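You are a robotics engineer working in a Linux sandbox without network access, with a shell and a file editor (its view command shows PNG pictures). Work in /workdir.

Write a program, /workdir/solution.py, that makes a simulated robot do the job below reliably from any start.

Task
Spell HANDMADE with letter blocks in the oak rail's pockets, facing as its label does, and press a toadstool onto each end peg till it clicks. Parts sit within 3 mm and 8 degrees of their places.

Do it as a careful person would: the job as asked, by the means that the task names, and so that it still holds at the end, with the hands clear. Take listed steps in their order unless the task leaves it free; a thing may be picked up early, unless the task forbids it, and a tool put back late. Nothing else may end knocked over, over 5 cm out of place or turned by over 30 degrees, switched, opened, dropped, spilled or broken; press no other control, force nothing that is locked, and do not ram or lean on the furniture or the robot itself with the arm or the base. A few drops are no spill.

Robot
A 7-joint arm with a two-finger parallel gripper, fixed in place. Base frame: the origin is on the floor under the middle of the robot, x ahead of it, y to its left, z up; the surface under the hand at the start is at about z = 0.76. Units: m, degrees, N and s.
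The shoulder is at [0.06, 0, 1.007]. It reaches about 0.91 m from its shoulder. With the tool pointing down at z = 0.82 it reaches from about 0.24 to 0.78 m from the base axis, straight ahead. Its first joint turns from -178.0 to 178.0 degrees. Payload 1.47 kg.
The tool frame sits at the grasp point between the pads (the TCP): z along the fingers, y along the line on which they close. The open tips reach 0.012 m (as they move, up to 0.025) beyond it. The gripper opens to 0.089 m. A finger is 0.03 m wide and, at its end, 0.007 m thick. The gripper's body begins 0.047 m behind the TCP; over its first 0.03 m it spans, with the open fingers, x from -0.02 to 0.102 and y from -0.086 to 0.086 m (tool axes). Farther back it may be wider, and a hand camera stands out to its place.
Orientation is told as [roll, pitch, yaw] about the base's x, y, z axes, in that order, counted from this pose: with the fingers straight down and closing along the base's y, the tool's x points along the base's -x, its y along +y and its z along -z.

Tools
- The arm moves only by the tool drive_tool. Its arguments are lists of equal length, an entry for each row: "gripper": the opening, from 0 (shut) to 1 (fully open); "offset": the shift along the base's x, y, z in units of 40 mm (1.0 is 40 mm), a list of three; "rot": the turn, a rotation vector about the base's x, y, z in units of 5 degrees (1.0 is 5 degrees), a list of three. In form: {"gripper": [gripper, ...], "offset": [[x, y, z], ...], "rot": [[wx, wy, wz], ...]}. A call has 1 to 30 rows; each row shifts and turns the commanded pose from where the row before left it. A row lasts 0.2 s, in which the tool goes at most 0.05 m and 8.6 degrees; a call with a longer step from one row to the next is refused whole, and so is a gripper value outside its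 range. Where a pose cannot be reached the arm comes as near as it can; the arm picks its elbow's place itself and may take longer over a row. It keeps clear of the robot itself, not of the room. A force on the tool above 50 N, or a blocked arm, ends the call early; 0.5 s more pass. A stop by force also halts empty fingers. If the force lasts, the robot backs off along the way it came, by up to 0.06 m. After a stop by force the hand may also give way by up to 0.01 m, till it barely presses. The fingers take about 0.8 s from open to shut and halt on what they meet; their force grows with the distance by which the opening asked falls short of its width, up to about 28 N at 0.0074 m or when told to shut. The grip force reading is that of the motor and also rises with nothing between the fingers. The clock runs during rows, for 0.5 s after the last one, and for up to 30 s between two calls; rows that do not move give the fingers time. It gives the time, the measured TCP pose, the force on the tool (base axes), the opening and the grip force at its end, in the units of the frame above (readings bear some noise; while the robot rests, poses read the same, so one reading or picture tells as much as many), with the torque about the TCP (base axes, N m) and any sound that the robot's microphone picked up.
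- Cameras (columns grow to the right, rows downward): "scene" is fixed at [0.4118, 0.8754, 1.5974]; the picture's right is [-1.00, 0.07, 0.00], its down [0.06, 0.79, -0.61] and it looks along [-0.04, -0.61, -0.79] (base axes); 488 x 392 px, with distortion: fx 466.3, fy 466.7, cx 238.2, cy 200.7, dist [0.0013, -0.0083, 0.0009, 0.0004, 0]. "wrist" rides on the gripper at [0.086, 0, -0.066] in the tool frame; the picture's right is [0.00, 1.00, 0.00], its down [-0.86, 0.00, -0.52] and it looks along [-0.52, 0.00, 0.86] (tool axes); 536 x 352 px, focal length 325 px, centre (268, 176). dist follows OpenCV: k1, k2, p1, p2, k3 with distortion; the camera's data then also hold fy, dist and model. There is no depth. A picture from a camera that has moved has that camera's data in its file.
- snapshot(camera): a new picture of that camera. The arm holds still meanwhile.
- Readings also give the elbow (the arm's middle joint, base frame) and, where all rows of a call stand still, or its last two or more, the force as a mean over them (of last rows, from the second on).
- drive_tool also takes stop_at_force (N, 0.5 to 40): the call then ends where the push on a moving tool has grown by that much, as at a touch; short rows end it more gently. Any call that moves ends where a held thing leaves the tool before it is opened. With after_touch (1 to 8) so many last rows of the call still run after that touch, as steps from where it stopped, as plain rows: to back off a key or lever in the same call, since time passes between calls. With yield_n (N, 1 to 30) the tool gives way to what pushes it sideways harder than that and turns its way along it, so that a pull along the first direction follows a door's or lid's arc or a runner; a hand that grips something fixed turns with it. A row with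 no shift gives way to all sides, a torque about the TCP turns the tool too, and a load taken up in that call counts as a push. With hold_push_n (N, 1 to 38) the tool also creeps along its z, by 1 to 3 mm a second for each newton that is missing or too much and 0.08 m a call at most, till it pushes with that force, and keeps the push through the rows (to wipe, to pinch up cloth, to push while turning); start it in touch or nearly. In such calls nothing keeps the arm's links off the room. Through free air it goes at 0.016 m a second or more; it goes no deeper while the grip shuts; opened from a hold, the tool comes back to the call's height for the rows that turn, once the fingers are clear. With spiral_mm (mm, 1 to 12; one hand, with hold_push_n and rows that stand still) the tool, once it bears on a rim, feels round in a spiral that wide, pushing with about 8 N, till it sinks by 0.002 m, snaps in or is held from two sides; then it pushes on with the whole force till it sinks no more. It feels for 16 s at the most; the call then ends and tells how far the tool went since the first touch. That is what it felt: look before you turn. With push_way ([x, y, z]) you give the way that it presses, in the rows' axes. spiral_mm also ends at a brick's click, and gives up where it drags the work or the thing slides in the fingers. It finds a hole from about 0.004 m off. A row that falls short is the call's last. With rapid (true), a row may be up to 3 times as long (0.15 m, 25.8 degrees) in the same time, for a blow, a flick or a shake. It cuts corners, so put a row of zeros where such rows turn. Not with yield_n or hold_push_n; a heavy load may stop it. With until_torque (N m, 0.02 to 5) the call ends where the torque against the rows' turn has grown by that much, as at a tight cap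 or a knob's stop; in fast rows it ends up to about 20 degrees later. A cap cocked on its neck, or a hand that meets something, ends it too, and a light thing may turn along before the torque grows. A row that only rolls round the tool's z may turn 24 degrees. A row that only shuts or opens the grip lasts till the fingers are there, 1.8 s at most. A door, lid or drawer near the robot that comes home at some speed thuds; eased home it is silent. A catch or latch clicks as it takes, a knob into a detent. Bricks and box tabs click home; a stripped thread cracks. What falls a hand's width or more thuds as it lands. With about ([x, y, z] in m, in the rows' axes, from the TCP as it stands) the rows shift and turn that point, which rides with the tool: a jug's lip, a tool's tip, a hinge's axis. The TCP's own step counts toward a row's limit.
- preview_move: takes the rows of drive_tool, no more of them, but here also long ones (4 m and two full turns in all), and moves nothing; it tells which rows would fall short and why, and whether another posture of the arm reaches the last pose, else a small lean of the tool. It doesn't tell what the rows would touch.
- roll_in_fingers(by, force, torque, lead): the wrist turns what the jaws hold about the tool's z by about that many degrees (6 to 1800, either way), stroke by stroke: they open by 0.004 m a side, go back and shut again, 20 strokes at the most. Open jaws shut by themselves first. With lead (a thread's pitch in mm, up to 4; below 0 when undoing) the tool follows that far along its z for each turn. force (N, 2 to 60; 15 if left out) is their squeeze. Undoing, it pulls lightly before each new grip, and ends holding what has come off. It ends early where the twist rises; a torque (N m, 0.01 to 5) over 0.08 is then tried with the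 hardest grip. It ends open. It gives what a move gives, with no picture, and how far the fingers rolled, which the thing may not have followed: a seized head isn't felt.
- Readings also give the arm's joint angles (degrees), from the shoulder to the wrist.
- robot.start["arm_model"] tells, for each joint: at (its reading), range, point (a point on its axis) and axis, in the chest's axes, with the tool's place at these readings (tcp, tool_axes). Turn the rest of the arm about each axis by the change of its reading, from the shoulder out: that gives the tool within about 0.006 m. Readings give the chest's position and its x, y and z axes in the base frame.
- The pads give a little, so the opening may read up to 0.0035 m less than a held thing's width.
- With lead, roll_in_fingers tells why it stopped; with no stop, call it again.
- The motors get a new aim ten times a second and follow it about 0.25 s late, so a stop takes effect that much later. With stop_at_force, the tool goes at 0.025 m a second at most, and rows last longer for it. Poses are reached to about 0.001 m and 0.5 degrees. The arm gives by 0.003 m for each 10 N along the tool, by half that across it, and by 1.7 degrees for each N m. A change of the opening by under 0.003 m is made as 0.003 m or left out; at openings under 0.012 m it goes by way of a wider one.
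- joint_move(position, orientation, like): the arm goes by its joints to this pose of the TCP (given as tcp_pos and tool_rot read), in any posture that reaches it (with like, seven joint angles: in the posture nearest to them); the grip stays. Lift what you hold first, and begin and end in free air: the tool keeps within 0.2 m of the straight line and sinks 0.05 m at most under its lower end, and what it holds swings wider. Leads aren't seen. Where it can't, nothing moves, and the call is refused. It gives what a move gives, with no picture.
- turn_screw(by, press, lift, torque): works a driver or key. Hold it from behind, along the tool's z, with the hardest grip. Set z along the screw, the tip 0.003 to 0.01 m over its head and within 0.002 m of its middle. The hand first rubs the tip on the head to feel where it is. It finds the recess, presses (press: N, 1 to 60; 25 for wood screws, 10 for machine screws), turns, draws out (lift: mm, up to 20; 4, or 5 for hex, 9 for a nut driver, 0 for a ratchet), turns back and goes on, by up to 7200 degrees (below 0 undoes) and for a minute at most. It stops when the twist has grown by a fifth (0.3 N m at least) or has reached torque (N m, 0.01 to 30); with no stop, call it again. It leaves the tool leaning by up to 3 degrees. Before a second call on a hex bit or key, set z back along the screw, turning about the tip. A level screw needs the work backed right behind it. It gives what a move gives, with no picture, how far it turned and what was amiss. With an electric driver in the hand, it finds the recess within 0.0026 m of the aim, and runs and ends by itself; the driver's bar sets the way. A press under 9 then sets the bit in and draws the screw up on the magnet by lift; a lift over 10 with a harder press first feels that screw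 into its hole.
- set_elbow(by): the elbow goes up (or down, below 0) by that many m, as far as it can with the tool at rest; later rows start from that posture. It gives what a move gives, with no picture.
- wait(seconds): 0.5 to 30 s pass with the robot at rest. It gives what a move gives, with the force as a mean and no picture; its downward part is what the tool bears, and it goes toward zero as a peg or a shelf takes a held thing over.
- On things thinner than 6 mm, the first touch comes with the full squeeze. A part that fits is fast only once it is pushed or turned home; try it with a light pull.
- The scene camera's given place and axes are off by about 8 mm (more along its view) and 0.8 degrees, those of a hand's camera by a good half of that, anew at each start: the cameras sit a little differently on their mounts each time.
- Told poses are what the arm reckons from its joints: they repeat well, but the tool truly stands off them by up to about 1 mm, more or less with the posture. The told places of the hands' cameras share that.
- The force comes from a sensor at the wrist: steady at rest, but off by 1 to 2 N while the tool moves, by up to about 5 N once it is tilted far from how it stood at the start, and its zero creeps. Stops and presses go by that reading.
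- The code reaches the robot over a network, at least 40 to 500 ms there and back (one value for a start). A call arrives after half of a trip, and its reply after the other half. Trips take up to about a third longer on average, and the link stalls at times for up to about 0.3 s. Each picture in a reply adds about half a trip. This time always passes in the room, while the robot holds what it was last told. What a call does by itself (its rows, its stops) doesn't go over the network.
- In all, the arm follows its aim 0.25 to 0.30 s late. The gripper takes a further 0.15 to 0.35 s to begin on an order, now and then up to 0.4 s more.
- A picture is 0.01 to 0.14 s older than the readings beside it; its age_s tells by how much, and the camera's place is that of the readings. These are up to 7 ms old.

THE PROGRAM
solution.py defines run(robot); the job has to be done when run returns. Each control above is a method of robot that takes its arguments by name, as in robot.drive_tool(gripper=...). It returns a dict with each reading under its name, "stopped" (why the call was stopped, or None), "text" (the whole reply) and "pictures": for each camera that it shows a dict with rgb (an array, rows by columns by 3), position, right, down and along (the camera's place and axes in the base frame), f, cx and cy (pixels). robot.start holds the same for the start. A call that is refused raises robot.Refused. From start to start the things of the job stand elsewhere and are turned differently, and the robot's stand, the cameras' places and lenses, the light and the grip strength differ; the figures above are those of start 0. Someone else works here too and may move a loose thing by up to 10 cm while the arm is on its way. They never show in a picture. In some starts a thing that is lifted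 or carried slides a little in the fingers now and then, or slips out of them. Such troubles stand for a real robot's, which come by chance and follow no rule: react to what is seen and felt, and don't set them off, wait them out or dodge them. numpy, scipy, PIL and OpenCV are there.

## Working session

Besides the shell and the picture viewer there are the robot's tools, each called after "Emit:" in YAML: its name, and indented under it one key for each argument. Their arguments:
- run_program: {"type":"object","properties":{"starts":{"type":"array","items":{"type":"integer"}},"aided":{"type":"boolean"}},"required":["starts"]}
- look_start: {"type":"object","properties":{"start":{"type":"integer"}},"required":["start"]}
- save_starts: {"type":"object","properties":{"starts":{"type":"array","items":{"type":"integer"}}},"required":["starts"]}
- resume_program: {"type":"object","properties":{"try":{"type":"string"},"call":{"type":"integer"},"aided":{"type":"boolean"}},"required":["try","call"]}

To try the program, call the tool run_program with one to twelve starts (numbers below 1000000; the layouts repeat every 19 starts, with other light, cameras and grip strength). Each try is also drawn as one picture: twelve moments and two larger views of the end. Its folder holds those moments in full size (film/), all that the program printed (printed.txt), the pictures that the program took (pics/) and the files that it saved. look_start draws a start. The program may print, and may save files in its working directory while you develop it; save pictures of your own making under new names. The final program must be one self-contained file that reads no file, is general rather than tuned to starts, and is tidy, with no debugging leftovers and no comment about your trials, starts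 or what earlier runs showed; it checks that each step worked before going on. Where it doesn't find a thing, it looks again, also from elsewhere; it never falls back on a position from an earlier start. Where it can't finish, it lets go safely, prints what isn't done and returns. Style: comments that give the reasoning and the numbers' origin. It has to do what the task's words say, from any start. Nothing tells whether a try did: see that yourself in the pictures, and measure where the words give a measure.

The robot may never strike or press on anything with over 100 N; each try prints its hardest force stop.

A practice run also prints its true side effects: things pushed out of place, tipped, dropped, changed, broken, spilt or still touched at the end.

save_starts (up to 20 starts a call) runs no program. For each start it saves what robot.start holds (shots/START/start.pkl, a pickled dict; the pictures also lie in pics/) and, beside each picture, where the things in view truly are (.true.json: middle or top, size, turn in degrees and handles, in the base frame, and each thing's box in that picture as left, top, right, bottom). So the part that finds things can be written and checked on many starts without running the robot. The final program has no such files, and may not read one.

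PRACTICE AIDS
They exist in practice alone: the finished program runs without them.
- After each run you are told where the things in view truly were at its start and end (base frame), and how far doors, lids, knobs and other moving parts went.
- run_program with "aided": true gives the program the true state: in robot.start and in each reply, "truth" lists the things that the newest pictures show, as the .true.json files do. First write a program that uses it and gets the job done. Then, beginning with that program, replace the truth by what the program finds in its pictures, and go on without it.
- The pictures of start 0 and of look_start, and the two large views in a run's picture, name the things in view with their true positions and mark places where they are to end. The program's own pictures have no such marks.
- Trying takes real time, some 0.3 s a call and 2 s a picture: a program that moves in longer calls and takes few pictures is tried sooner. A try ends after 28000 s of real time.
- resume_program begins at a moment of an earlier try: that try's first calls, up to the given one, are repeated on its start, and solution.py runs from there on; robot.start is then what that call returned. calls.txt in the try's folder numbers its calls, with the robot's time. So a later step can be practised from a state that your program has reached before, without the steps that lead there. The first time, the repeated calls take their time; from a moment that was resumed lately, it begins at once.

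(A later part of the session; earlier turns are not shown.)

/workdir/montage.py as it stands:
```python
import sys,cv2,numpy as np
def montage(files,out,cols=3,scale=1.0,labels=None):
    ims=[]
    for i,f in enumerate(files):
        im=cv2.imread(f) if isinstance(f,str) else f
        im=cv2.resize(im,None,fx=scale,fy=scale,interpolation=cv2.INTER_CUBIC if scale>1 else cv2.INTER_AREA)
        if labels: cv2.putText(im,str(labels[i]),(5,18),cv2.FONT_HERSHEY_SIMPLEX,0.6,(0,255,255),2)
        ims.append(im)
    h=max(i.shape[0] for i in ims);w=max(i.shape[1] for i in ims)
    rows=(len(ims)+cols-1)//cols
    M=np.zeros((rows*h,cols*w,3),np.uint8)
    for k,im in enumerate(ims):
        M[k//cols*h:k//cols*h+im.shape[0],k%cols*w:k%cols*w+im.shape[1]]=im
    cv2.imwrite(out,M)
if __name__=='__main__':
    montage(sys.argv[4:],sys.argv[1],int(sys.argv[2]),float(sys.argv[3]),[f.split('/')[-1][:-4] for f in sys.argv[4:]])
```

View /workdir/v/a.png

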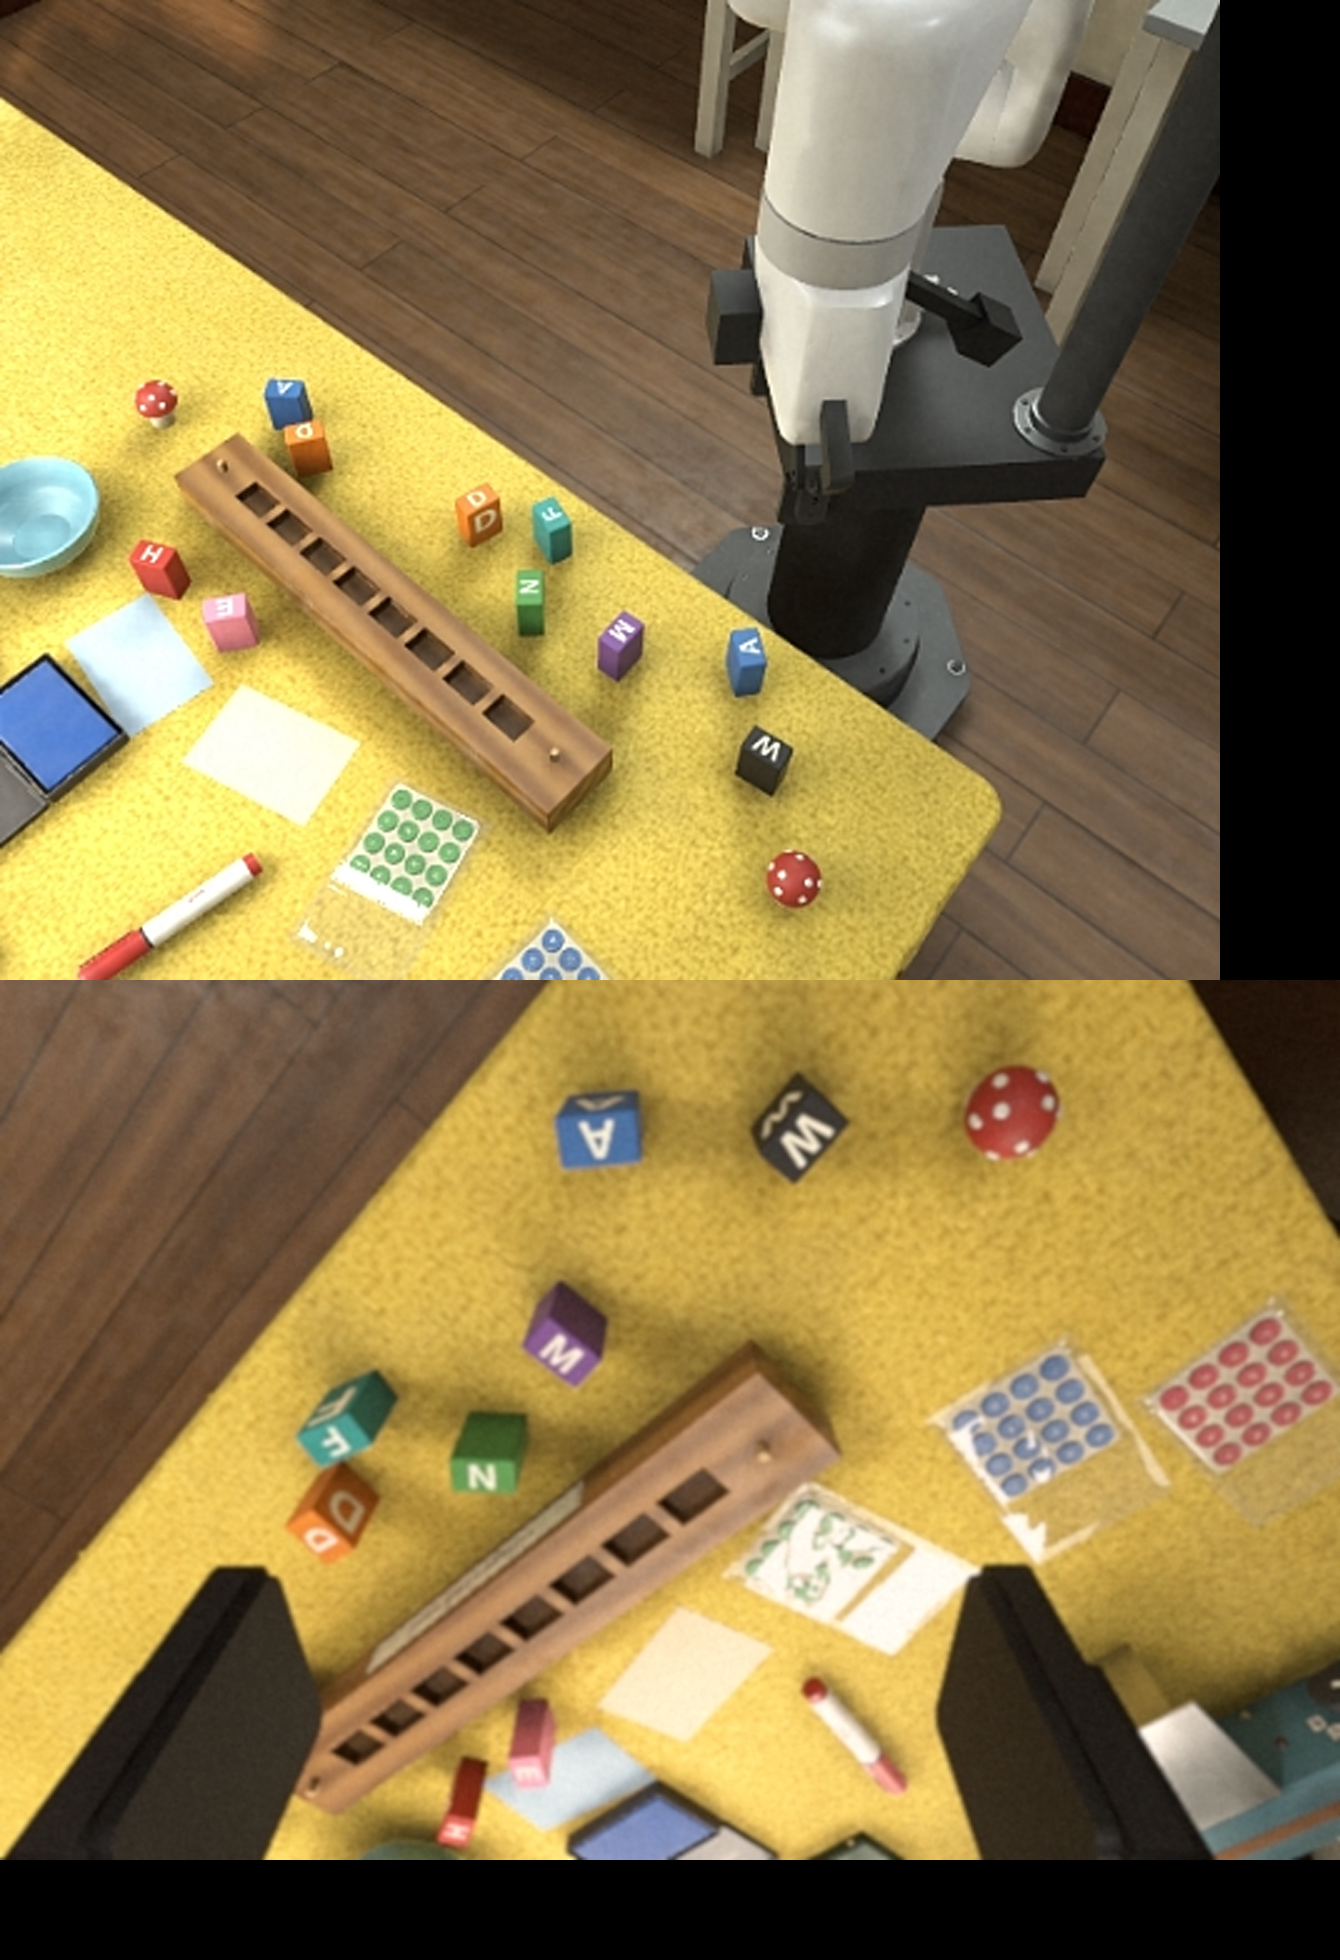

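View /workdir/v/s0.png

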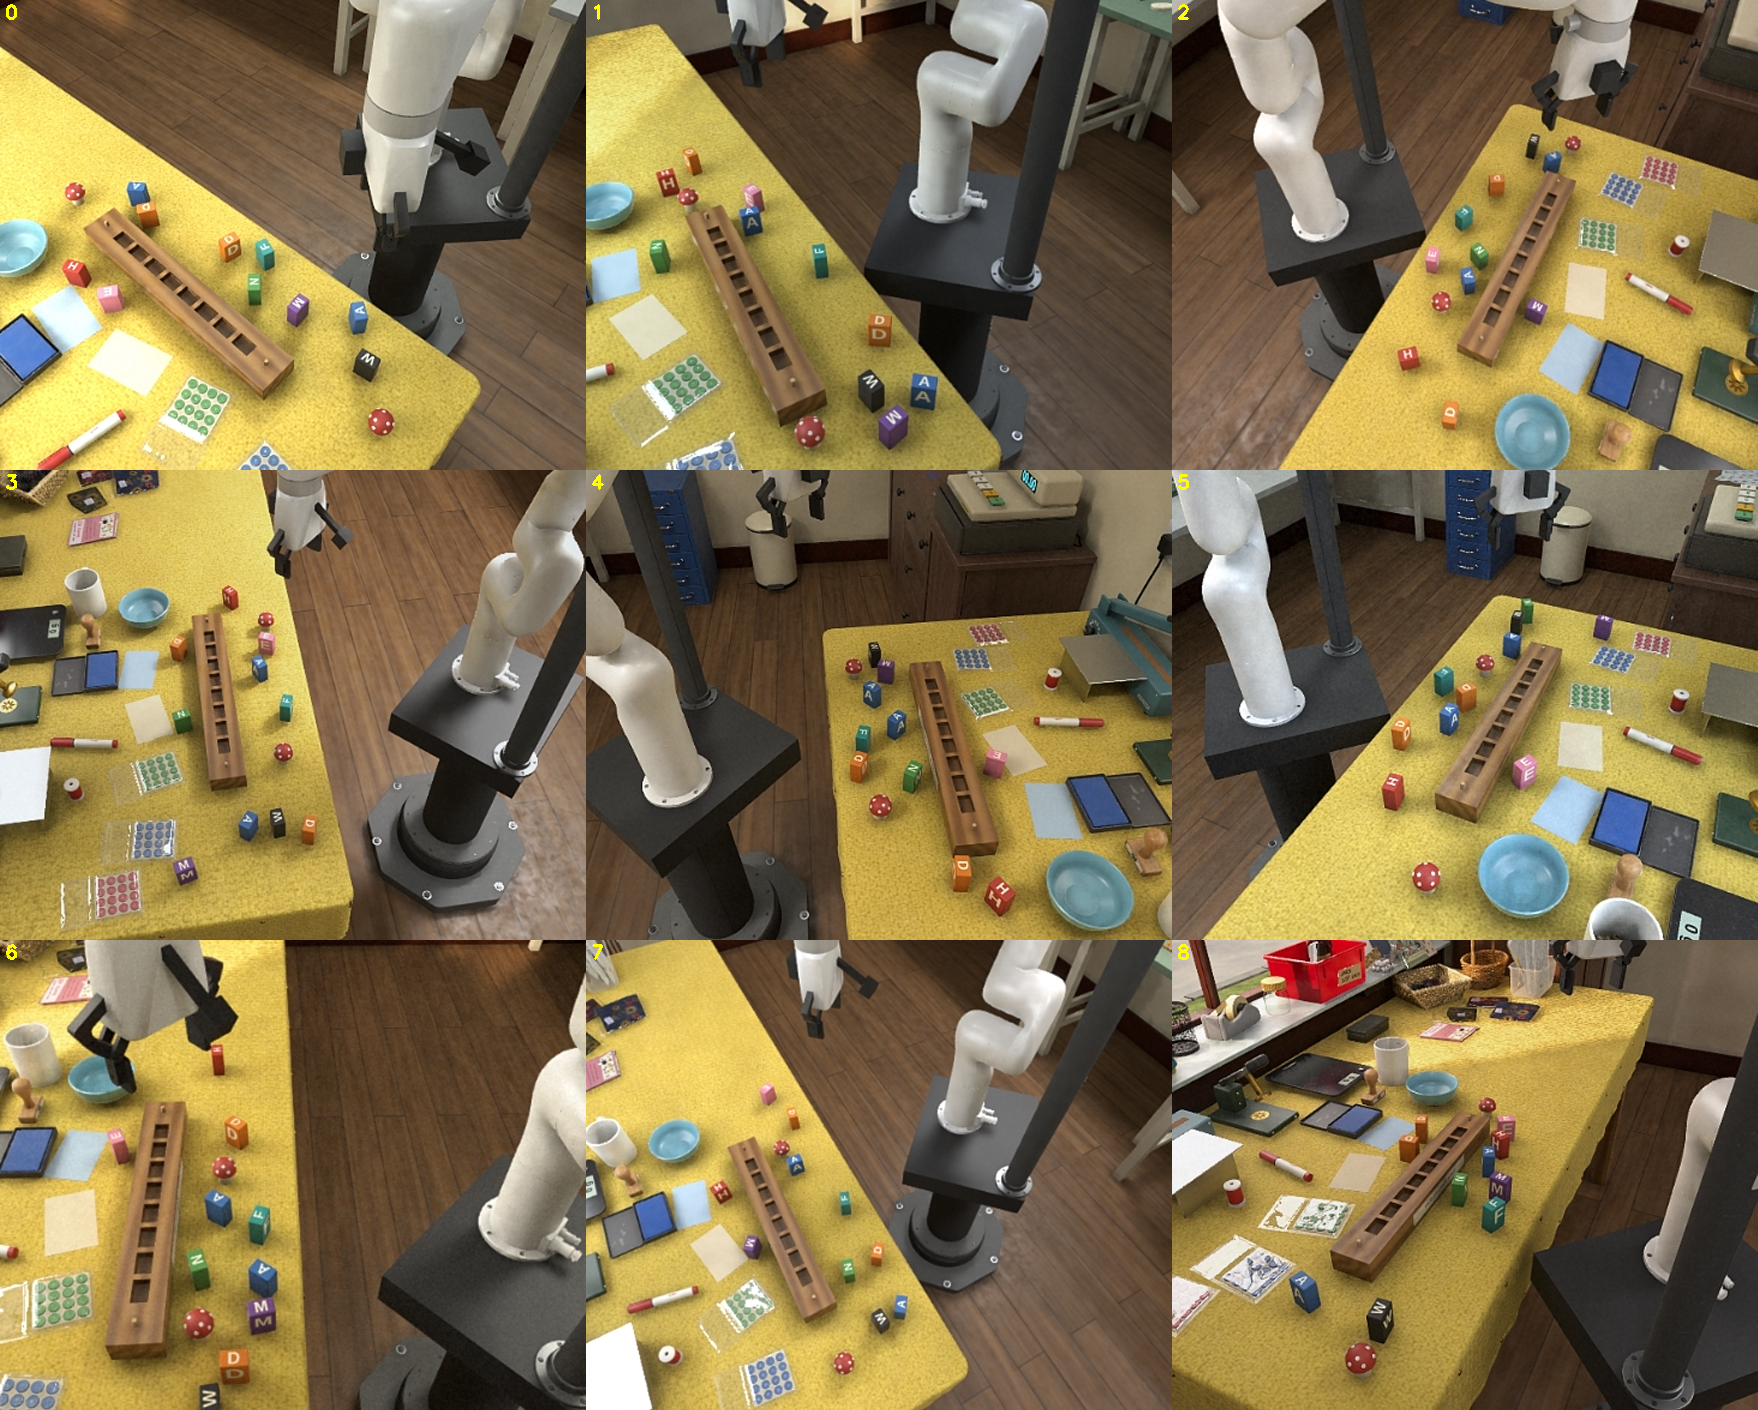

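View /workdir/v/w0.png

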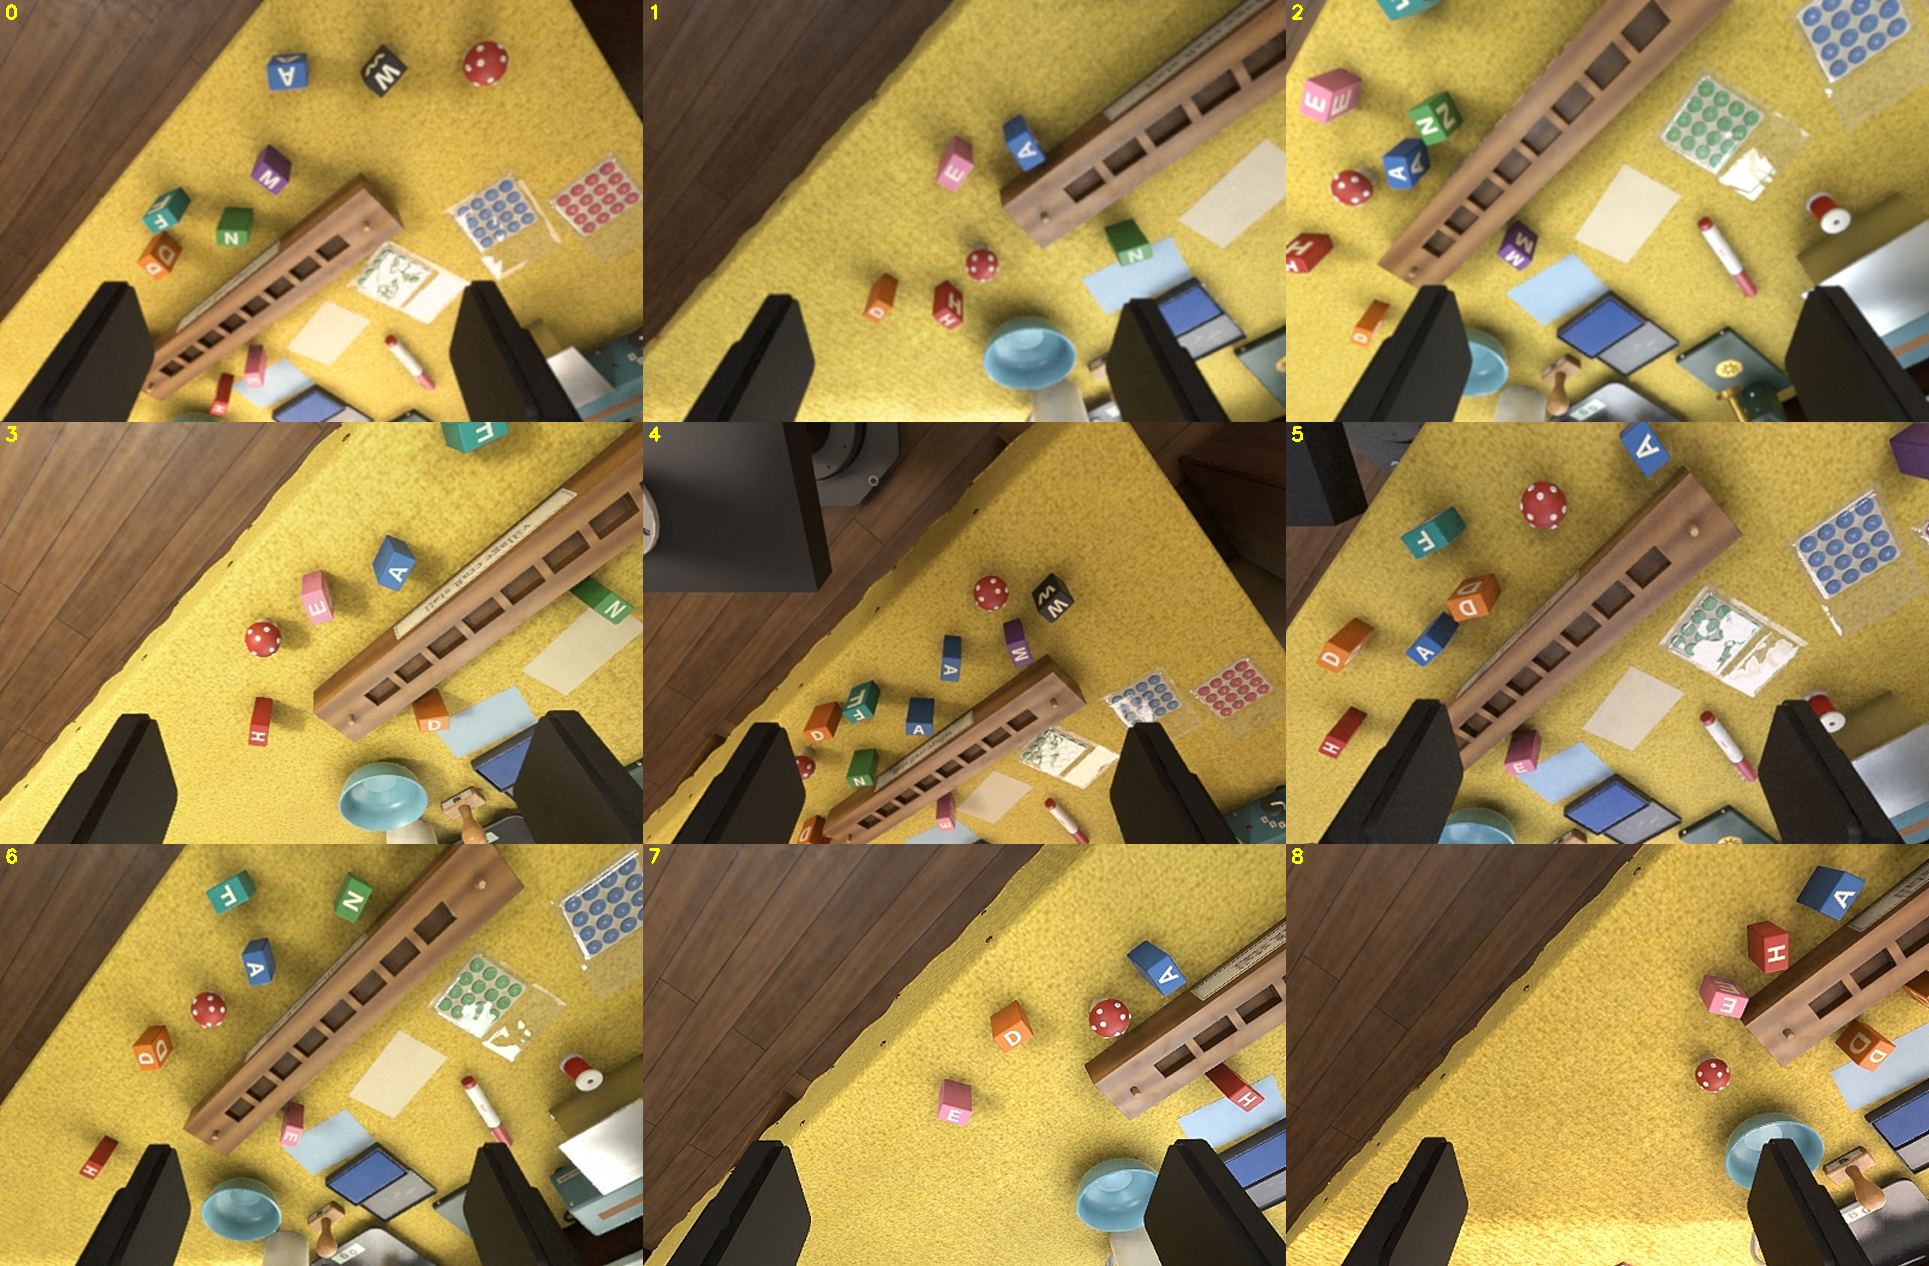

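View /workdir/v/s1.png

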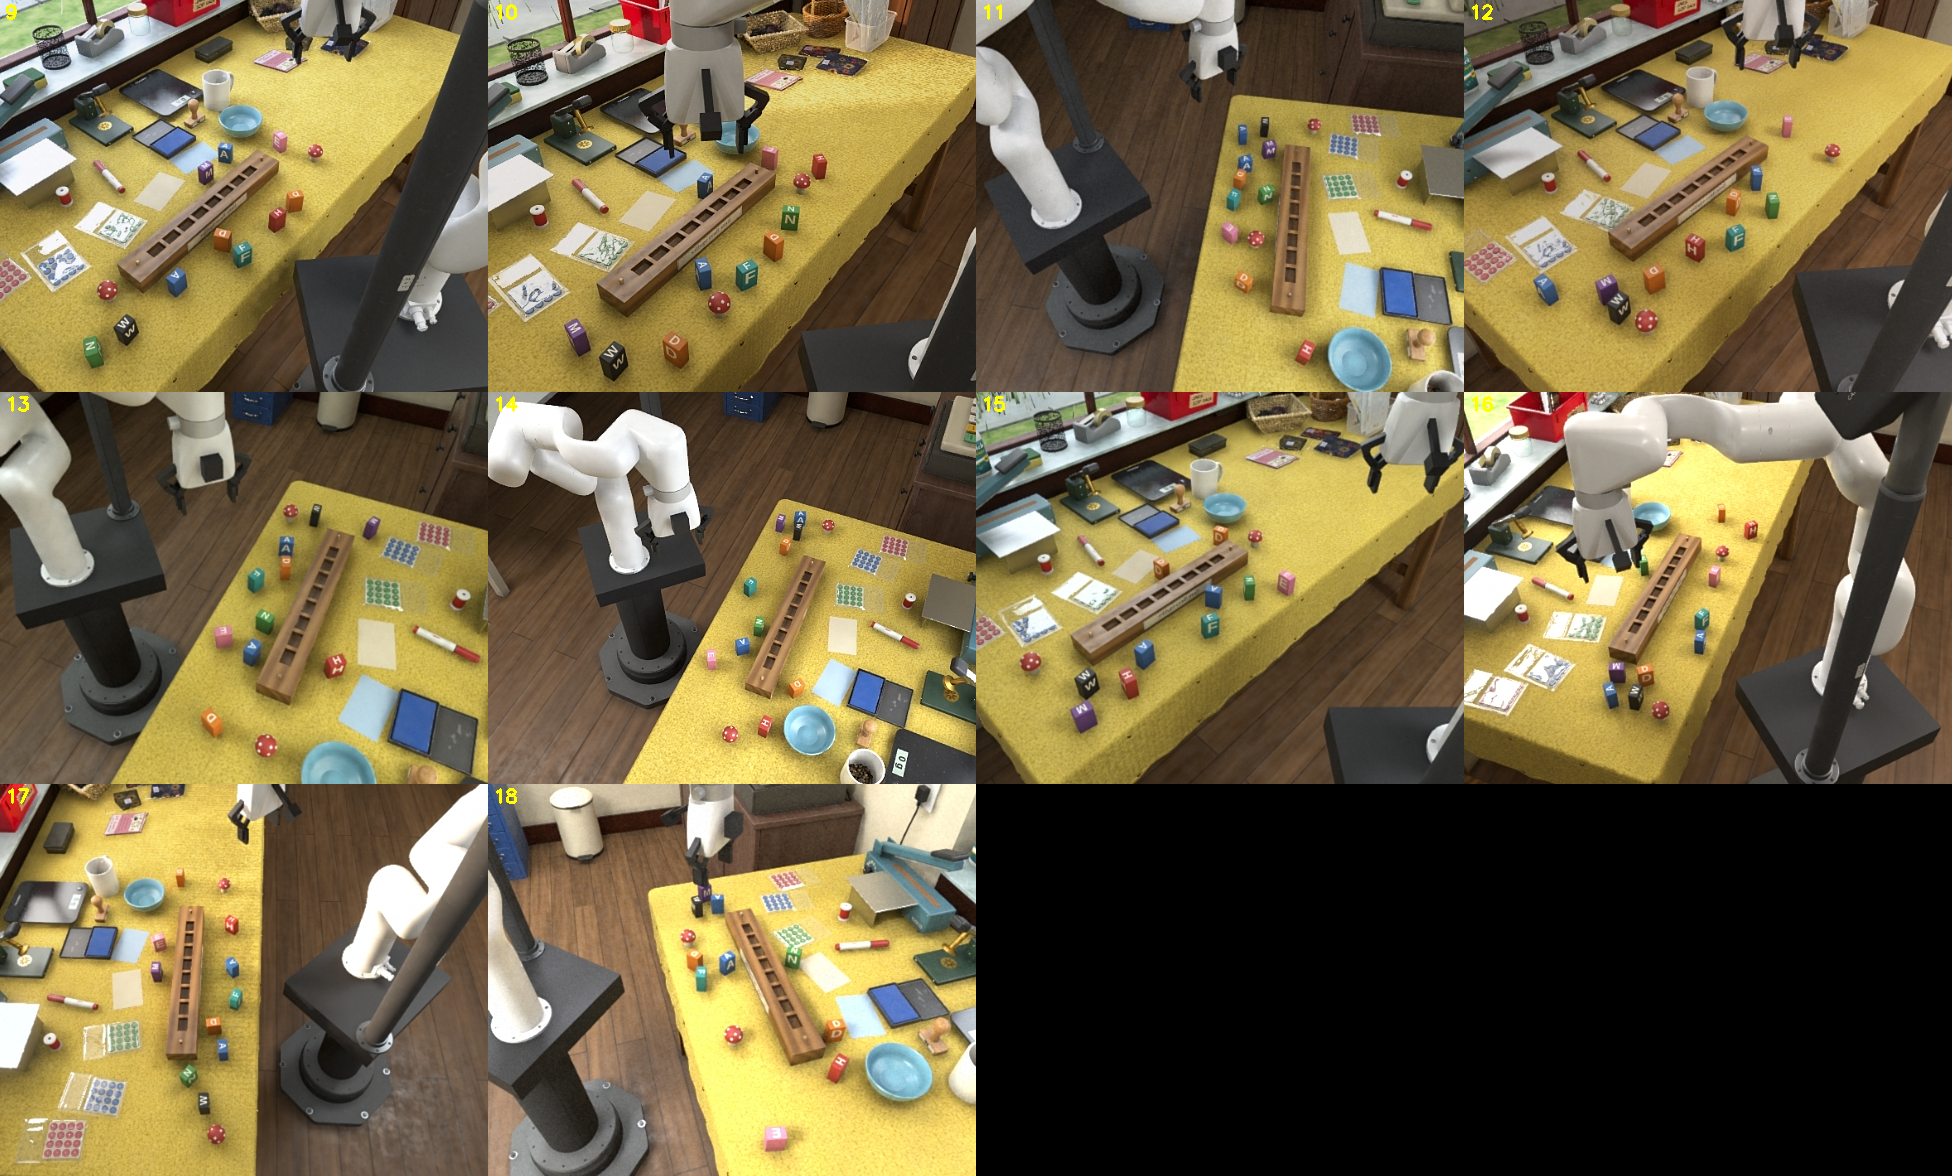

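```bash
cd /workdir && python3 -c "
import json,pickle,numpy as np
for s in range(19):
    T={}
    for c in ('scene','wrist'):
        for t in json.load(open(f'shots/{s}/pics/000_{c}.true.json'))['things']:
            T[(t['name'],tuple(t['centre']))]=t
    d=pickle.load(open(f'shots/{s}/start.pkl','rb'))
    r=[t for t in T.values() if 'rail' in t['name']][0]
    c=np.array(r['centre'][:2]);a=np.radians(r['yaw']);R=np.array([[np.cos(a),np.sin(a)],[-np.sin(a),np.cos(a)]])
    w=d['pictures']['wrist'];sc=d['pictures']['scene']
    print(s,'tcp',d['tcp_pos'],d['tool_rot'],'rail',r['centre'],r['yaw'],r['size'],r['foot_top_z'],'wf',w['f'],w['rgb'].shape,sc['rgb'].shape, 'sh',d['arm_model']['point'][0],d['chest position'], [k for k in w if k not in ('position','right','down','along','f','cx','cy','age_s','rgb')])
    print('    ',' '.join('%s(%d,%d|%.2f|%d)'%(t['name'].split()[0][:3],*(1000*R@(np.array(t['centre'][:2])-c)),np.hypot(t['centre'][0]-.06,t['centre'][1]),(t['yaw']-r['yaw']+180)%360-180) for t in T.values() if 'block' in t['name'] or 'toad' in t['name']))
"
```

```text
0 tcp [0.2649, 0.461, 1.0892] [0.0, 0.0, 0.0] rail [0.551, 0.368, 0.785] -47.0 [0.46, 0.07, 0.051] [0.76, 0.811] wf 325.1 (352, 536, 3) (392, 488, 3) sh [0.06, 0.0, 0.0] [0.0, 0.0, 1.0071] []
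     red(164,99|0.75|26) blu(-253,-168|0.48|-38) gre(-87,-90|0.52|134) ora(177,-70|0.59|59) pur(-170,-112|0.51|94) blu(234,-91|0.60|38) ora(9,-124|0.49|-101) pin(78,89|0.71|55) woo(-387,-53|0.64|1) woo(327,-9|0.72|91) bla(-315,-111|0.56|8) tea(-49,-156|0.45|-18)
1 tcp [0.3395, 0.1344, 1.0687] [-0.1, 0.0, 0.0] rail [0.318, 0.365, 0.785] -47.0 [0.46, 0.07, 0.051] [0.76, 0.811] wf 325.1 (352, 536, 3) (392, 488, 3) sh [0.06, 0.0, 0.0] [0.0001, 0.0001, 1.007] []
     red(371,36|0.55|-93) blu(-289,-153|0.47|-129) gre(159,100|0.54|161) ora(423,-26|0.53|-170) pur(-315,-91|0.53|104) blu(173,-70|0.38|-97) ora(-167,-153|0.38|-125) pin(234,-97|0.37|-164) woo(-270,6|0.57|109) woo(297,13|0.50|-5) tea(12,-137|0.31|-18)
2 tcp [0.2566, 0.4628, 1.0849] [0.0, 0.0, 0.0] rail [0.322, 0.378, 0.785] -45.0 [0.46, 0.07, 0.051] [0.76, 0.811] wf 325.1 (352, 536, 3) (392, 488, 3) sh [0.06, 0.0, 0.0] [-0.0002, -0.0001, 1.0071] []
     red(287,-101|0.41|-48) blu(-270,-35|0.55|-42) gre(37,-79|0.38|-118) ora(341,9|0.53|-164) pur(101,67|0.52|-92) blu(98,-74|0.38|-138) ora(-149,-124|0.40|-60) pin(87,-159|0.29|-166) woo(-348,-10|0.62|-47) woo(163,-101|0.36|-76) tea(-35,-149|0.32|-20) bla(-300,-95|0.52|6)
3 tcp [0.3875, 0.2527, 1.0775] [0.0, 0.0, 0.1] rail [0.479, 0.421, 0.785] -44.0 [0.46, 0.07, 0.051] [0.76, 0.811] wf 325.1 (352, 536, 3) (392, 488, 3) sh [0.06, 0.0, 0.0] [-0.0, 0.0001, 1.007] []
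     red(293,-61|0.61|-145) blu(-330,-27|0.65|142) gre(-67,76|0.67|103) ora(141,72|0.68|144) pur(-398,91|0.79|-75) blu(49,-99|0.50|-158) ora(-355,-135|0.58|158) pin(124,-127|0.49|-117) woo(-181,-115|0.51|-174) woo(197,-135|0.50|-178) tea(-68,-140|0.46|-21)
4 tcp [0.0483, 0.3888, 1.1066] [0.0, 0.0, 0.1] rail [0.423, 0.356, 0.785] -46.0 [0.46, 0.07, 0.051] [0.76, 0.811] wf 325.1 (352, 536, 3) (392, 488, 3) sh [0.06, 0.0, 0.0] [0.0, 0.0001, 1.007] []
     red(310,13|0.61|30) blu(-55,-87|0.43|133) gre(77,-77|0.44|146) ora(44,-169|0.34|152) pur(-221,-88|0.48|-113) blu(-149,-124|0.41|40) ora(270,-34|0.54|-8) pin(62,77|0.59|-118) woo(-241,-156|0.43|20) woo(136,-141|0.39|-155) bla(-285,-106|0.50|7) tea(-19,-155|0.35|-19)
5 tcp [0.1388, 0.4842, 1.0529] [0.0, 0.0, 0.0] rail [0.293, 0.411, 0.785] -44.0 [0.46, 0.07, 0.051] [0.76, 0.811] wf 325.1 (352, 536, 3) (392, 488, 3) sh [0.06, 0.0, 0.0] [0.0001, -0.0, 1.007] []
     red(243,-102|0.38|6) blu(-217,-72|0.51|-97) gre(-370,-89|0.61|-147) ora(122,-155|0.30|-175) pur(-370,92|0.74|-98) blu(52,-94|0.37|175) ora(-17,-91|0.39|-32) pin(120,71|0.53|150) woo(-129,-98|0.44|48) woo(356,13|0.53|154) bla(-308,-92|0.56|5) tea(-44,-152|0.35|-21)
6 tcp [0.3722, 0.3832, 1.1084] [0.0, 0.0, 0.0] rail [0.472, 0.383, 0.785] -43.0 [0.46, 0.07, 0.051] [0.76, 0.811] wf 325.1 (352, 536, 3) (392, 488, 3) sh [0.06, 0.0, 0.0] [-0.0002, -0.0, 1.0071] []
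     red(366,-89|0.62|-177) blu(-7,-97|0.46|54) gre(-116,-71|0.50|-163) ora(157,-125|0.48|-132) pur(-193,-155|0.43|-80) blu(-137,-159|0.41|52) ora(-259,-121|0.49|-90) pin(136,69|0.65|24) woo(-200,-75|0.51|151) woo(71,-105|0.47|1) tea(-43,-158|0.40|-22) bla(-306,-94|0.54|4)
7 tcp [0.3701, 0.1285, 1.0819] [0.0, 0.0, 0.0] rail [0.392, 0.449, 0.785] -45.0 [0.46, 0.07, 0.051] [0.76, 0.811] wf 325.1 (352, 536, 3) (392, 488, 3) sh [0.06, 0.0, 0.0] [0.0002, 0.0, 1.0071] []
     red(124,87|0.64|-79) blu(-294,-142|0.56|-37) gre(-180,-85|0.54|165) ora(249,-142|0.44|172) pur(-38,70|0.63|141) blu(113,-92|0.46|-92) ora(-176,-155|0.47|-40) pin(357,-115|0.52|117) woo(-335,1|0.69|-179) woo(173,-80|0.48|-106) tea(-35,-149|0.42|-20)
8 tcp [0.4083, 0.0171, 1.0837] [0.0, 0.0, 0.1] rail [0.357, 0.343, 0.785] -45.0 [0.46, 0.07, 0.051] [0.76, 0.811] wf 325.1 (352, 536, 3) (392, 488, 3) sh [0.06, 0.0, 0.0] [-0.0001, 0.0001, 1.007] []
     red(166,-82|0.39|-122) blu(-302,26|0.58|-105) gre(2,-71|0.38|13) ora(152,84|0.55|22) pur(37,-133|0.32|-100) blu(102,-84|0.37|-157) ora(77,70|0.52|96) pin(226,-71|0.43|-57) woo(-362,-105|0.53|-95) woo(291,-2|0.52|-86) tea(-35,-149|0.31|-20)
9 tcp [0.3686, 0.1603, 1.1134] [0.0, 0.0, 0.1] rail [0.284, 0.401, 0.785] -45.0 [0.46, 0.07, 0.051] [0.76, 0.811] wf 325.1 (352, 536, 3) (392, 488, 3) sh [0.06, 0.0, 0.0] [-0.0, 0.0001, 1.0068] []
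     red(82,-137|0.31|170) blu(-177,-82|0.47|-179) gre(-371,-73|0.62|59) ora(152,-134|0.31|146) pur(92,88|0.53|-2) blu(179,100|0.55|-68) ora(-39,-83|0.39|114) pin(307,20|0.50|-106) woo(-277,5|0.60|-26) woo(330,-75|0.42|-54) tea(-42,-140|0.35|-20)
10 tcp [0.2575, 0.3647, 1.0718] [0.0, 0.0, 0.0] rail [0.4, 0.375, 0.785] -44.0 [0.46, 0.07, 0.051] [0.76, 0.811] wf 325.1 (352, 536, 3) (392, 488, 3) sh [0.06, 0.0, 0.0] [0.0, 0.0002, 1.007] []
     red(330,-91|0.52|50) blu(-90,-88|0.43|-124) gre(134,-132|0.39|-60) ora(45,-150|0.36|77) pur(-314,-15|0.59|-104) blu(110,71|0.59|10) ora(-237,-154|0.43|-88) pin(289,19|0.59|101) woo(-127,-153|0.38|-167) woo(250,-91|0.48|-88) tea(-45,-151|0.36|-21) bla(-309,-92|0.53|5)
11 tcp [0.1865, 0.4159, 1.0192] [0.0, 0.0, -0.1] rail [0.463, 0.449, 0.785] -45.0 [0.46, 0.07, 0.051] [0.76, 0.811] wf 325.1 (352, 536, 3) (392, 488, 3) sh [0.06, 0.0, 0.0] [0.0, -0.0001, 1.0069] []
     red(310,38|0.70|159) blu(-260,-153|0.54|14) gre(-63,-70|0.54|125) ora(181,-98|0.52|65) pur(-216,-74|0.58|118) blu(-154,-133|0.50|117) ora(-98,-141|0.48|-18) pin(61,-146|0.46|-125) woo(-328,45|0.74|-103) woo(68,-82|0.52|83) tea(-35,-149|0.46|-20) bla(-299,-94|0.61|6)
12 tcp [0.3757, 0.2702, 1.0933] [0.0, 0.0, 0.1] rail [0.384, 0.397, 0.785] -46.0 [0.46, 0.07, 0.051] [0.76, 0.811] wf 325.1 (352, 536, 3) (392, 488, 3) sh [0.06, 0.0, 0.0] [0.0, -0.0001, 1.0069] []
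     red(-136,-115|0.44|-84) blu(-389,20|0.69|-92) gre(66,-160|0.35|48) ora(18,-90|0.42|17) pur(-317,-63|0.58|166) blu(119,-79|0.43|45) ora(-244,-109|0.50|165) pin(353,-12|0.58|38) woo(-318,-163|0.51|-132) woo(328,-161|0.44|65) tea(-62,-158|0.37|-19)
13 tcp [0.2597, 0.3129, 1.0155] [0.0, 0.0, 0.1] rail [0.401, 0.491, 0.785] -45.0 [0.46, 0.07, 0.051] [0.76, 0.811] wf 325.1 (352, 536, 3) (392, 488, 3) sh [0.06, 0.0, 0.0] [0.0002, -0.0001, 1.0071] []
     red(127,90|0.68|133) blu(-140,-110|0.54|108) gre(86,-74|0.51|-97) ora(328,-77|0.56|-113) pur(-289,62|0.76|-19) blu(165,-69|0.52|-10) ora(-74,-88|0.53|22) pin(155,-137|0.45|-57) woo(-260,-143|0.58|172) woo(327,26|0.65|-106) tea(-11,-135|0.47|-20) bla(-276,-81|0.64|6)
14 tcp [0.3926, 0.0891, 1.1159] [-0.2, 0.1, 0.0] rail [0.476, 0.352, 0.785] -45.0 [0.46, 0.07, 0.051] [0.76, 0.811] wf 325.1 (352, 536, 3) (392, 488, 3) sh [0.06, 0.0, 0.0] [0.0001, -0.0, 1.007] []
     red(311,50|0.69|178) blu(-383,-98|0.56|115) gre(54,-67|0.49|-170) ora(187,86|0.67|-36) pur(-340,-149|0.49|-176) blu(130,-83|0.49|-51) ora(-251,-100|0.49|173) pin(198,-142|0.47|29) woo(-389,-4|0.64|45) woo(362,-16|0.67|12) tea(-62,-140|0.40|-20)
15 tcp [0.3762, 0.1081, 1.0909] [0.0, 0.0, 0.2] rail [0.431, 0.532, 0.785] -45.0 [0.46, 0.07, 0.051] [0.76, 0.811] wf 325.1 (352, 536, 3) (392, 488, 3) sh [0.06, 0.0, 0.0] [0.0, 0.0, 1.0069] []
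     red(-214,-135|0.60|-103) blu(64,-78|0.56|118) gre(143,-113|0.53|-131) ora(241,71|0.72|-74) pur(-312,-137|0.66|171) blu(-149,-100|0.60|-173) ora(43,76|0.72|-88) pin(216,-162|0.49|-93) woo(-318,36|0.80|-27) woo(300,4|0.67|-22)
16 tcp [0.2427, 0.4529, 1.1135] [0.0, 0.0, 0.1] rail [0.475, 0.281, 0.785] -44.0 [0.46, 0.07, 0.051] [0.76, 0.811] wf 325.1 (352, 536, 3) (392, 488, 3) sh [0.06, 0.0, 0.0] [0.0001, -0.0001, 1.0071] []
     red(330,-154|0.55|-41) blu(-342,-25|0.52|44) gre(77,82|0.60|-142) ora(383,-45|0.66|-153) pur(-282,-12|0.51|110) blu(-135,-158|0.33|8) ora(-267,-75|0.45|-52) pin(98,-117|0.42|-4) woo(-344,-143|0.42|-129) woo(201,-107|0.49|4) bla(-328,-78|0.47|5) tea(-64,-138|0.35|-21)
17 tcp [0.3559, 0.1455, 1.0862] [-0.1, 0.0, 0.1] rail [0.335, 0.411, 0.785] -42.0 [0.46, 0.07, 0.051] [0.76, 0.811] wf 325.1 (352, 536, 3) (392, 488, 3) sh [0.06, 0.0, 0.0] [-0.0001, 0.0002, 1.007] []
     red(168,-116|0.39|-127) blu(-215,-98|0.48|-175) gre(-278,-22|0.58|-39) ora(364,44|0.61|179) pur(7,79|0.57|-1) blu(20,-118|0.37|35) ora(-154,-75|0.47|98) pin(106,85|0.58|-66) woo(-404,-88|0.62|-4) woo(330,-92|0.47|114) tea(-78,-128|0.39|-23)
18 tcp [0.3589, 0.3413, 1.0274] [0.0, 0.0, 0.0] rail [0.494, 0.348, 0.785] -45.0 [0.46, 0.07, 0.051] [0.76, 0.811] wf 325.1 (352, 536, 3) (392, 488, 3) sh [0.06, 0.0, 0.0] [-0.0001, -0.0001, 1.007] []
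     red(272,41|0.68|-54) blu(-288,-39|0.56|-101) gre(-33,76|0.63|54) ora(190,74|0.68|84) pur(-351,-58|0.57|110) blu(-60,-79|0.47|115) ora(-89,-150|0.40|-140) pin(369,-123|0.61|-103) woo(-176,-147|0.42|-38) woo(143,-126|0.47|67) tea(-28,-149|0.40|-20) bla(-293,-95|0.51|6)
```

Emit:
look_start:
  start: 3

```text
time: 0.0
tcp_pos: [0.3875, 0.2527, 1.0775]
tool_rot: [0.0, 0.0, 0.1]
wrist_force: [0.0, 0.0, 0.0]
torque: [0.0, 0.0, 0.0]
gripper_width: 0.0888
gripper_force: 0.1
joint angles: [41.2, -12.7, -3.1, 112.1, -0.7, 80.5, -141.8]
elbow: [0.052, -0.0111, 1.304]
chest position: [-0.0, 0.0001, 1.007]
chest axes: [[1.0, 0.0004, 0.0], [-0.0004, 1.0, 0.0], [0.0, 0.0, 1.0]]
pictures: runs/002_start3/pics/000_scene.png, runs/002_start3/pics/000_wrist.png
```

```bash
cd /workdir && ls -R runs; python3 -c "
from montage import *
montage(['runs/002_start3/pics/000_scene.png','runs/002_start3/pics/000_wrist.png'],'v/a.png',2,1.8)"
```

```text
runs:
002_start3

runs/002_start3:
pics

runs/002_start3/pics:
000_scene.json
000_scene.png
000_wrist.json
000_wrist.png
```

View /workdir/v/a.png

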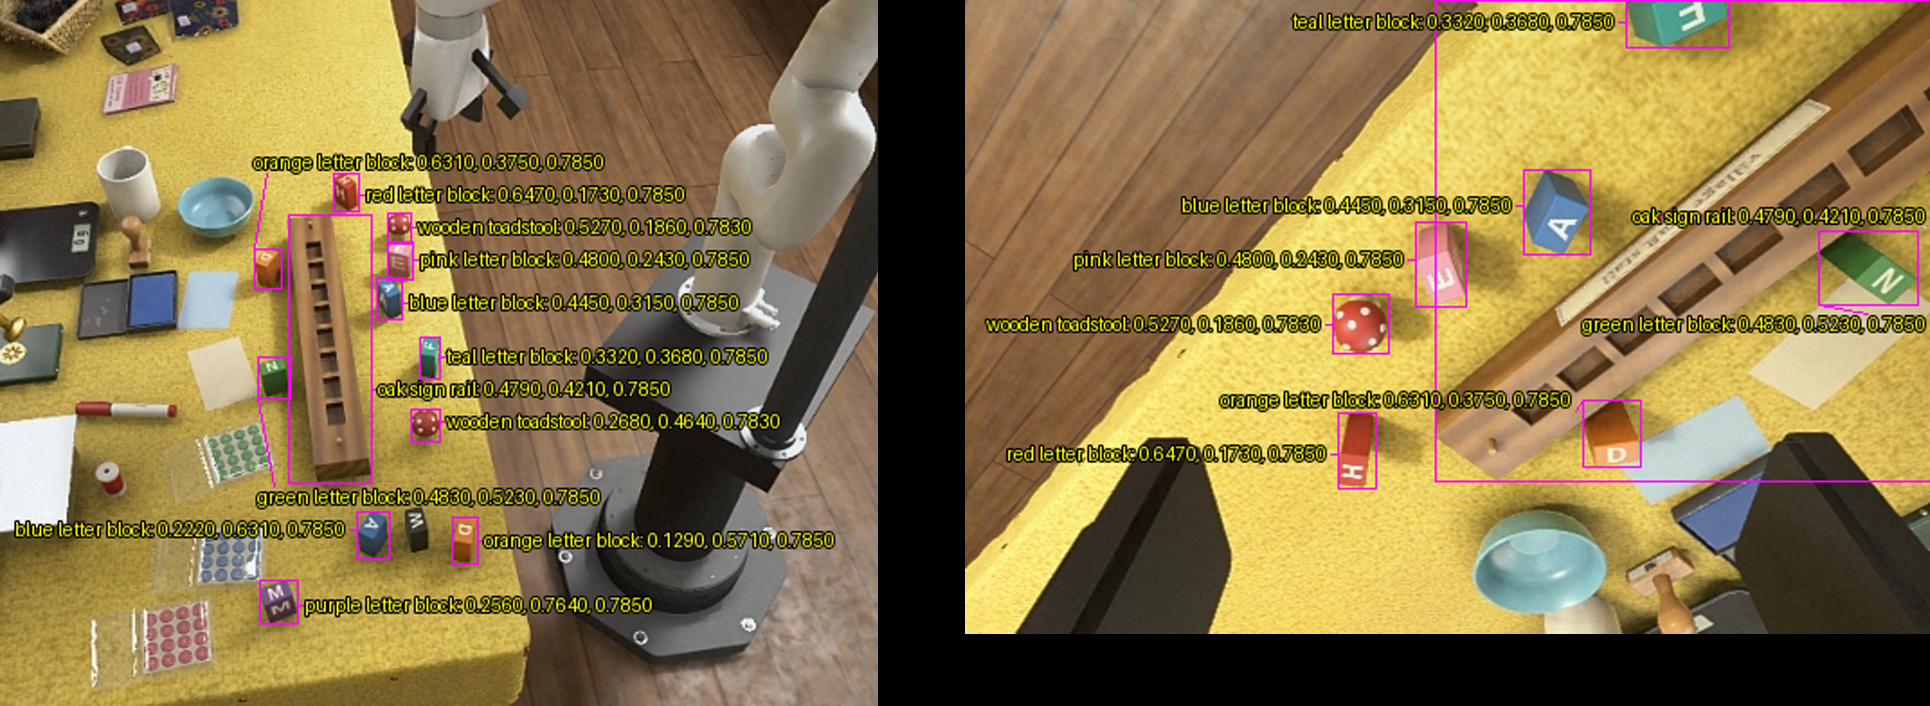

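```bash
cd /workdir && cat > explib.py <<'E'
import numpy as np, pickle, time, cv2
from scipy.spatial.transform import Rotation as Rot
DOWN=np.diag([-1.,1,-1])
def Rz(a): return Rot.from_euler('z',a,degrees=True).as_matrix()
def Ry(a): return Rot.from_euler('y',a,degrees=True).as_matrix()
def Rx(a): return Rot.from_euler('x',a,degrees=True).as_matrix()
def toolR(rpy): return Rot.from_euler('xyz',rpy,degrees=True).as_matrix()@DOWN
class A:
    def __init__(s,robot):
        s.r=robot; s.last=robot.start; s.g=1.0; s.n=0
    @property
    def p(s): return np.array(s.last['tcp_pos'])
    @property
    def R(s): return toolR(s.last['tool_rot'])
    def show(s,tag,t0):
        l=s.last
        print(tag,'t',l['time'],l['tcp_pos'],l['tool_rot'],'F',l['wrist_force'],'w',l['gripper_width'],l['gripper_force'],'q',l['joint angles'],l['stopped'],list(l.get('pictures',{})),'real %.1f'%(time.time()-t0))
    def move(s,p,R=None,g=None,step=0.04,rstep=7,verbose=False,**kw):
        if g is not None: s.g=g
        R=s.R if R is None else R
        d=np.array(p)-s.p; w=Rot.from_matrix(R@s.R.T).as_rotvec(degrees=True)
        n=int(max(1,np.ceil(np.linalg.norm(d)/step),np.ceil(np.linalg.norm(w)/rstep)))
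        t0=time.time()
        s.last=s.r.drive_tool(gripper=[s.g]*n,offset=[(d/n/0.04).tolist()]*n,rot=[(w/n/5).tolist()]*n,**kw)
        s.show('move->%s'%np.round(p,4),t0)
        if verbose: print(s.last['text'])
    def grip(s,g):
        s.g=g;t0=time.time()
        s.last=s.r.drive_tool(gripper=[g],offset=[[0,0,0]],rot=[[0,0,0]]); s.show('grip',t0)
    def snap(s,name,cam='wrist'):
        t0=time.time()
        r=s.r.snapshot(camera=cam)
        pickle.dump(r,open(f'{name}.pkl','wb'))
        print('snap',name,list(r),'real %.1f'%(time.time()-t0)) if s.n==0 else None
        s.n+=1
        return r
E
cat explib.py > solution.py; cat >> solution.py <<'E'
def run(robot):
    a=A(robot)
    T=robot.start['truth']
    print(type(T), str(T)[:600])
    things=T['things'] if isinstance(T,dict) else T
    rail=[t for t in things if 'rail' in t['name']][0]
    c=np.array(rail['centre']); Rr=Rz(rail['yaw']); ry=rail['yaw']
    def W(x,y,z): return np.r_[(c+Rr@[x,y,0])[:2],z]
    a.move(W(0,-0.05,1.05),Rz(ry+60)@DOWN,verbose=True); a.snap('over')
    a.move(W(0,-0.12,0.9),Rz(ry+70)@DOWN@Ry(-15)); a.snap('label')
    a.move(W(0.1,0,0.88),Rz(ry)@DOWN); a.snap('r1')
    a.move(W(0.2,0,0.85),Rz(ry)@DOWN); a.snap('r2')
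    a.move(W(-0.2,0,0.88),Rz(ry)@DOWN); a.snap('r3')
    a.move(W(-0.2,0,0.85),Rz(ry+60)@DOWN); a.snap('r4')
    b=[t for t in things if 'green letter' in t['name']][0]
    bp=np.array(b['centre']); by=b['yaw']
    y=min([by,by-180,by+180,by-360],key=lambda v:abs(v+45))
    a.move(np.r_[bp[:2],0.88],Rz(y)@DOWN,g=0.55); a.snap('b1')
    a.move(np.r_[bp[:2],0.812]); a.snap('b2')
    a.grip(0); a.snap('b3')
    a.move(np.r_[bp[:2],0.88]); a.snap('b4'); a.snap('b4s','scene')
    a.move(np.r_[bp[:2],0.81],stop_at_force=4,verbose=True)
    a.grip(0.55)
    a.move(np.r_[bp[:2],0.9])
    t=[t for t in things if 'toad' in t['name']][0]
    tp=np.array(t['centre'])
    a.move(np.r_[tp[:2],0.88],Rz(-20)@DOWN,g=1); a.snap('t1')
    a.move(np.r_[tp[:2],0.84]+np.array([-0.06,0.02,0]),Rz(-20)@DOWN@Ry(-15),g=1); a.snap('t2')
    a.move(np.r_[tp[:2],0.95],Rz(-20)@DOWN,g=0); a.snap('closed')
    print(robot.preview_move(gripper=[0,0],offset=[[5,5,0],[0,0,-3]],rot=[[0,0,0],[0,0,30]]))
E
```

```text
(no output)
```

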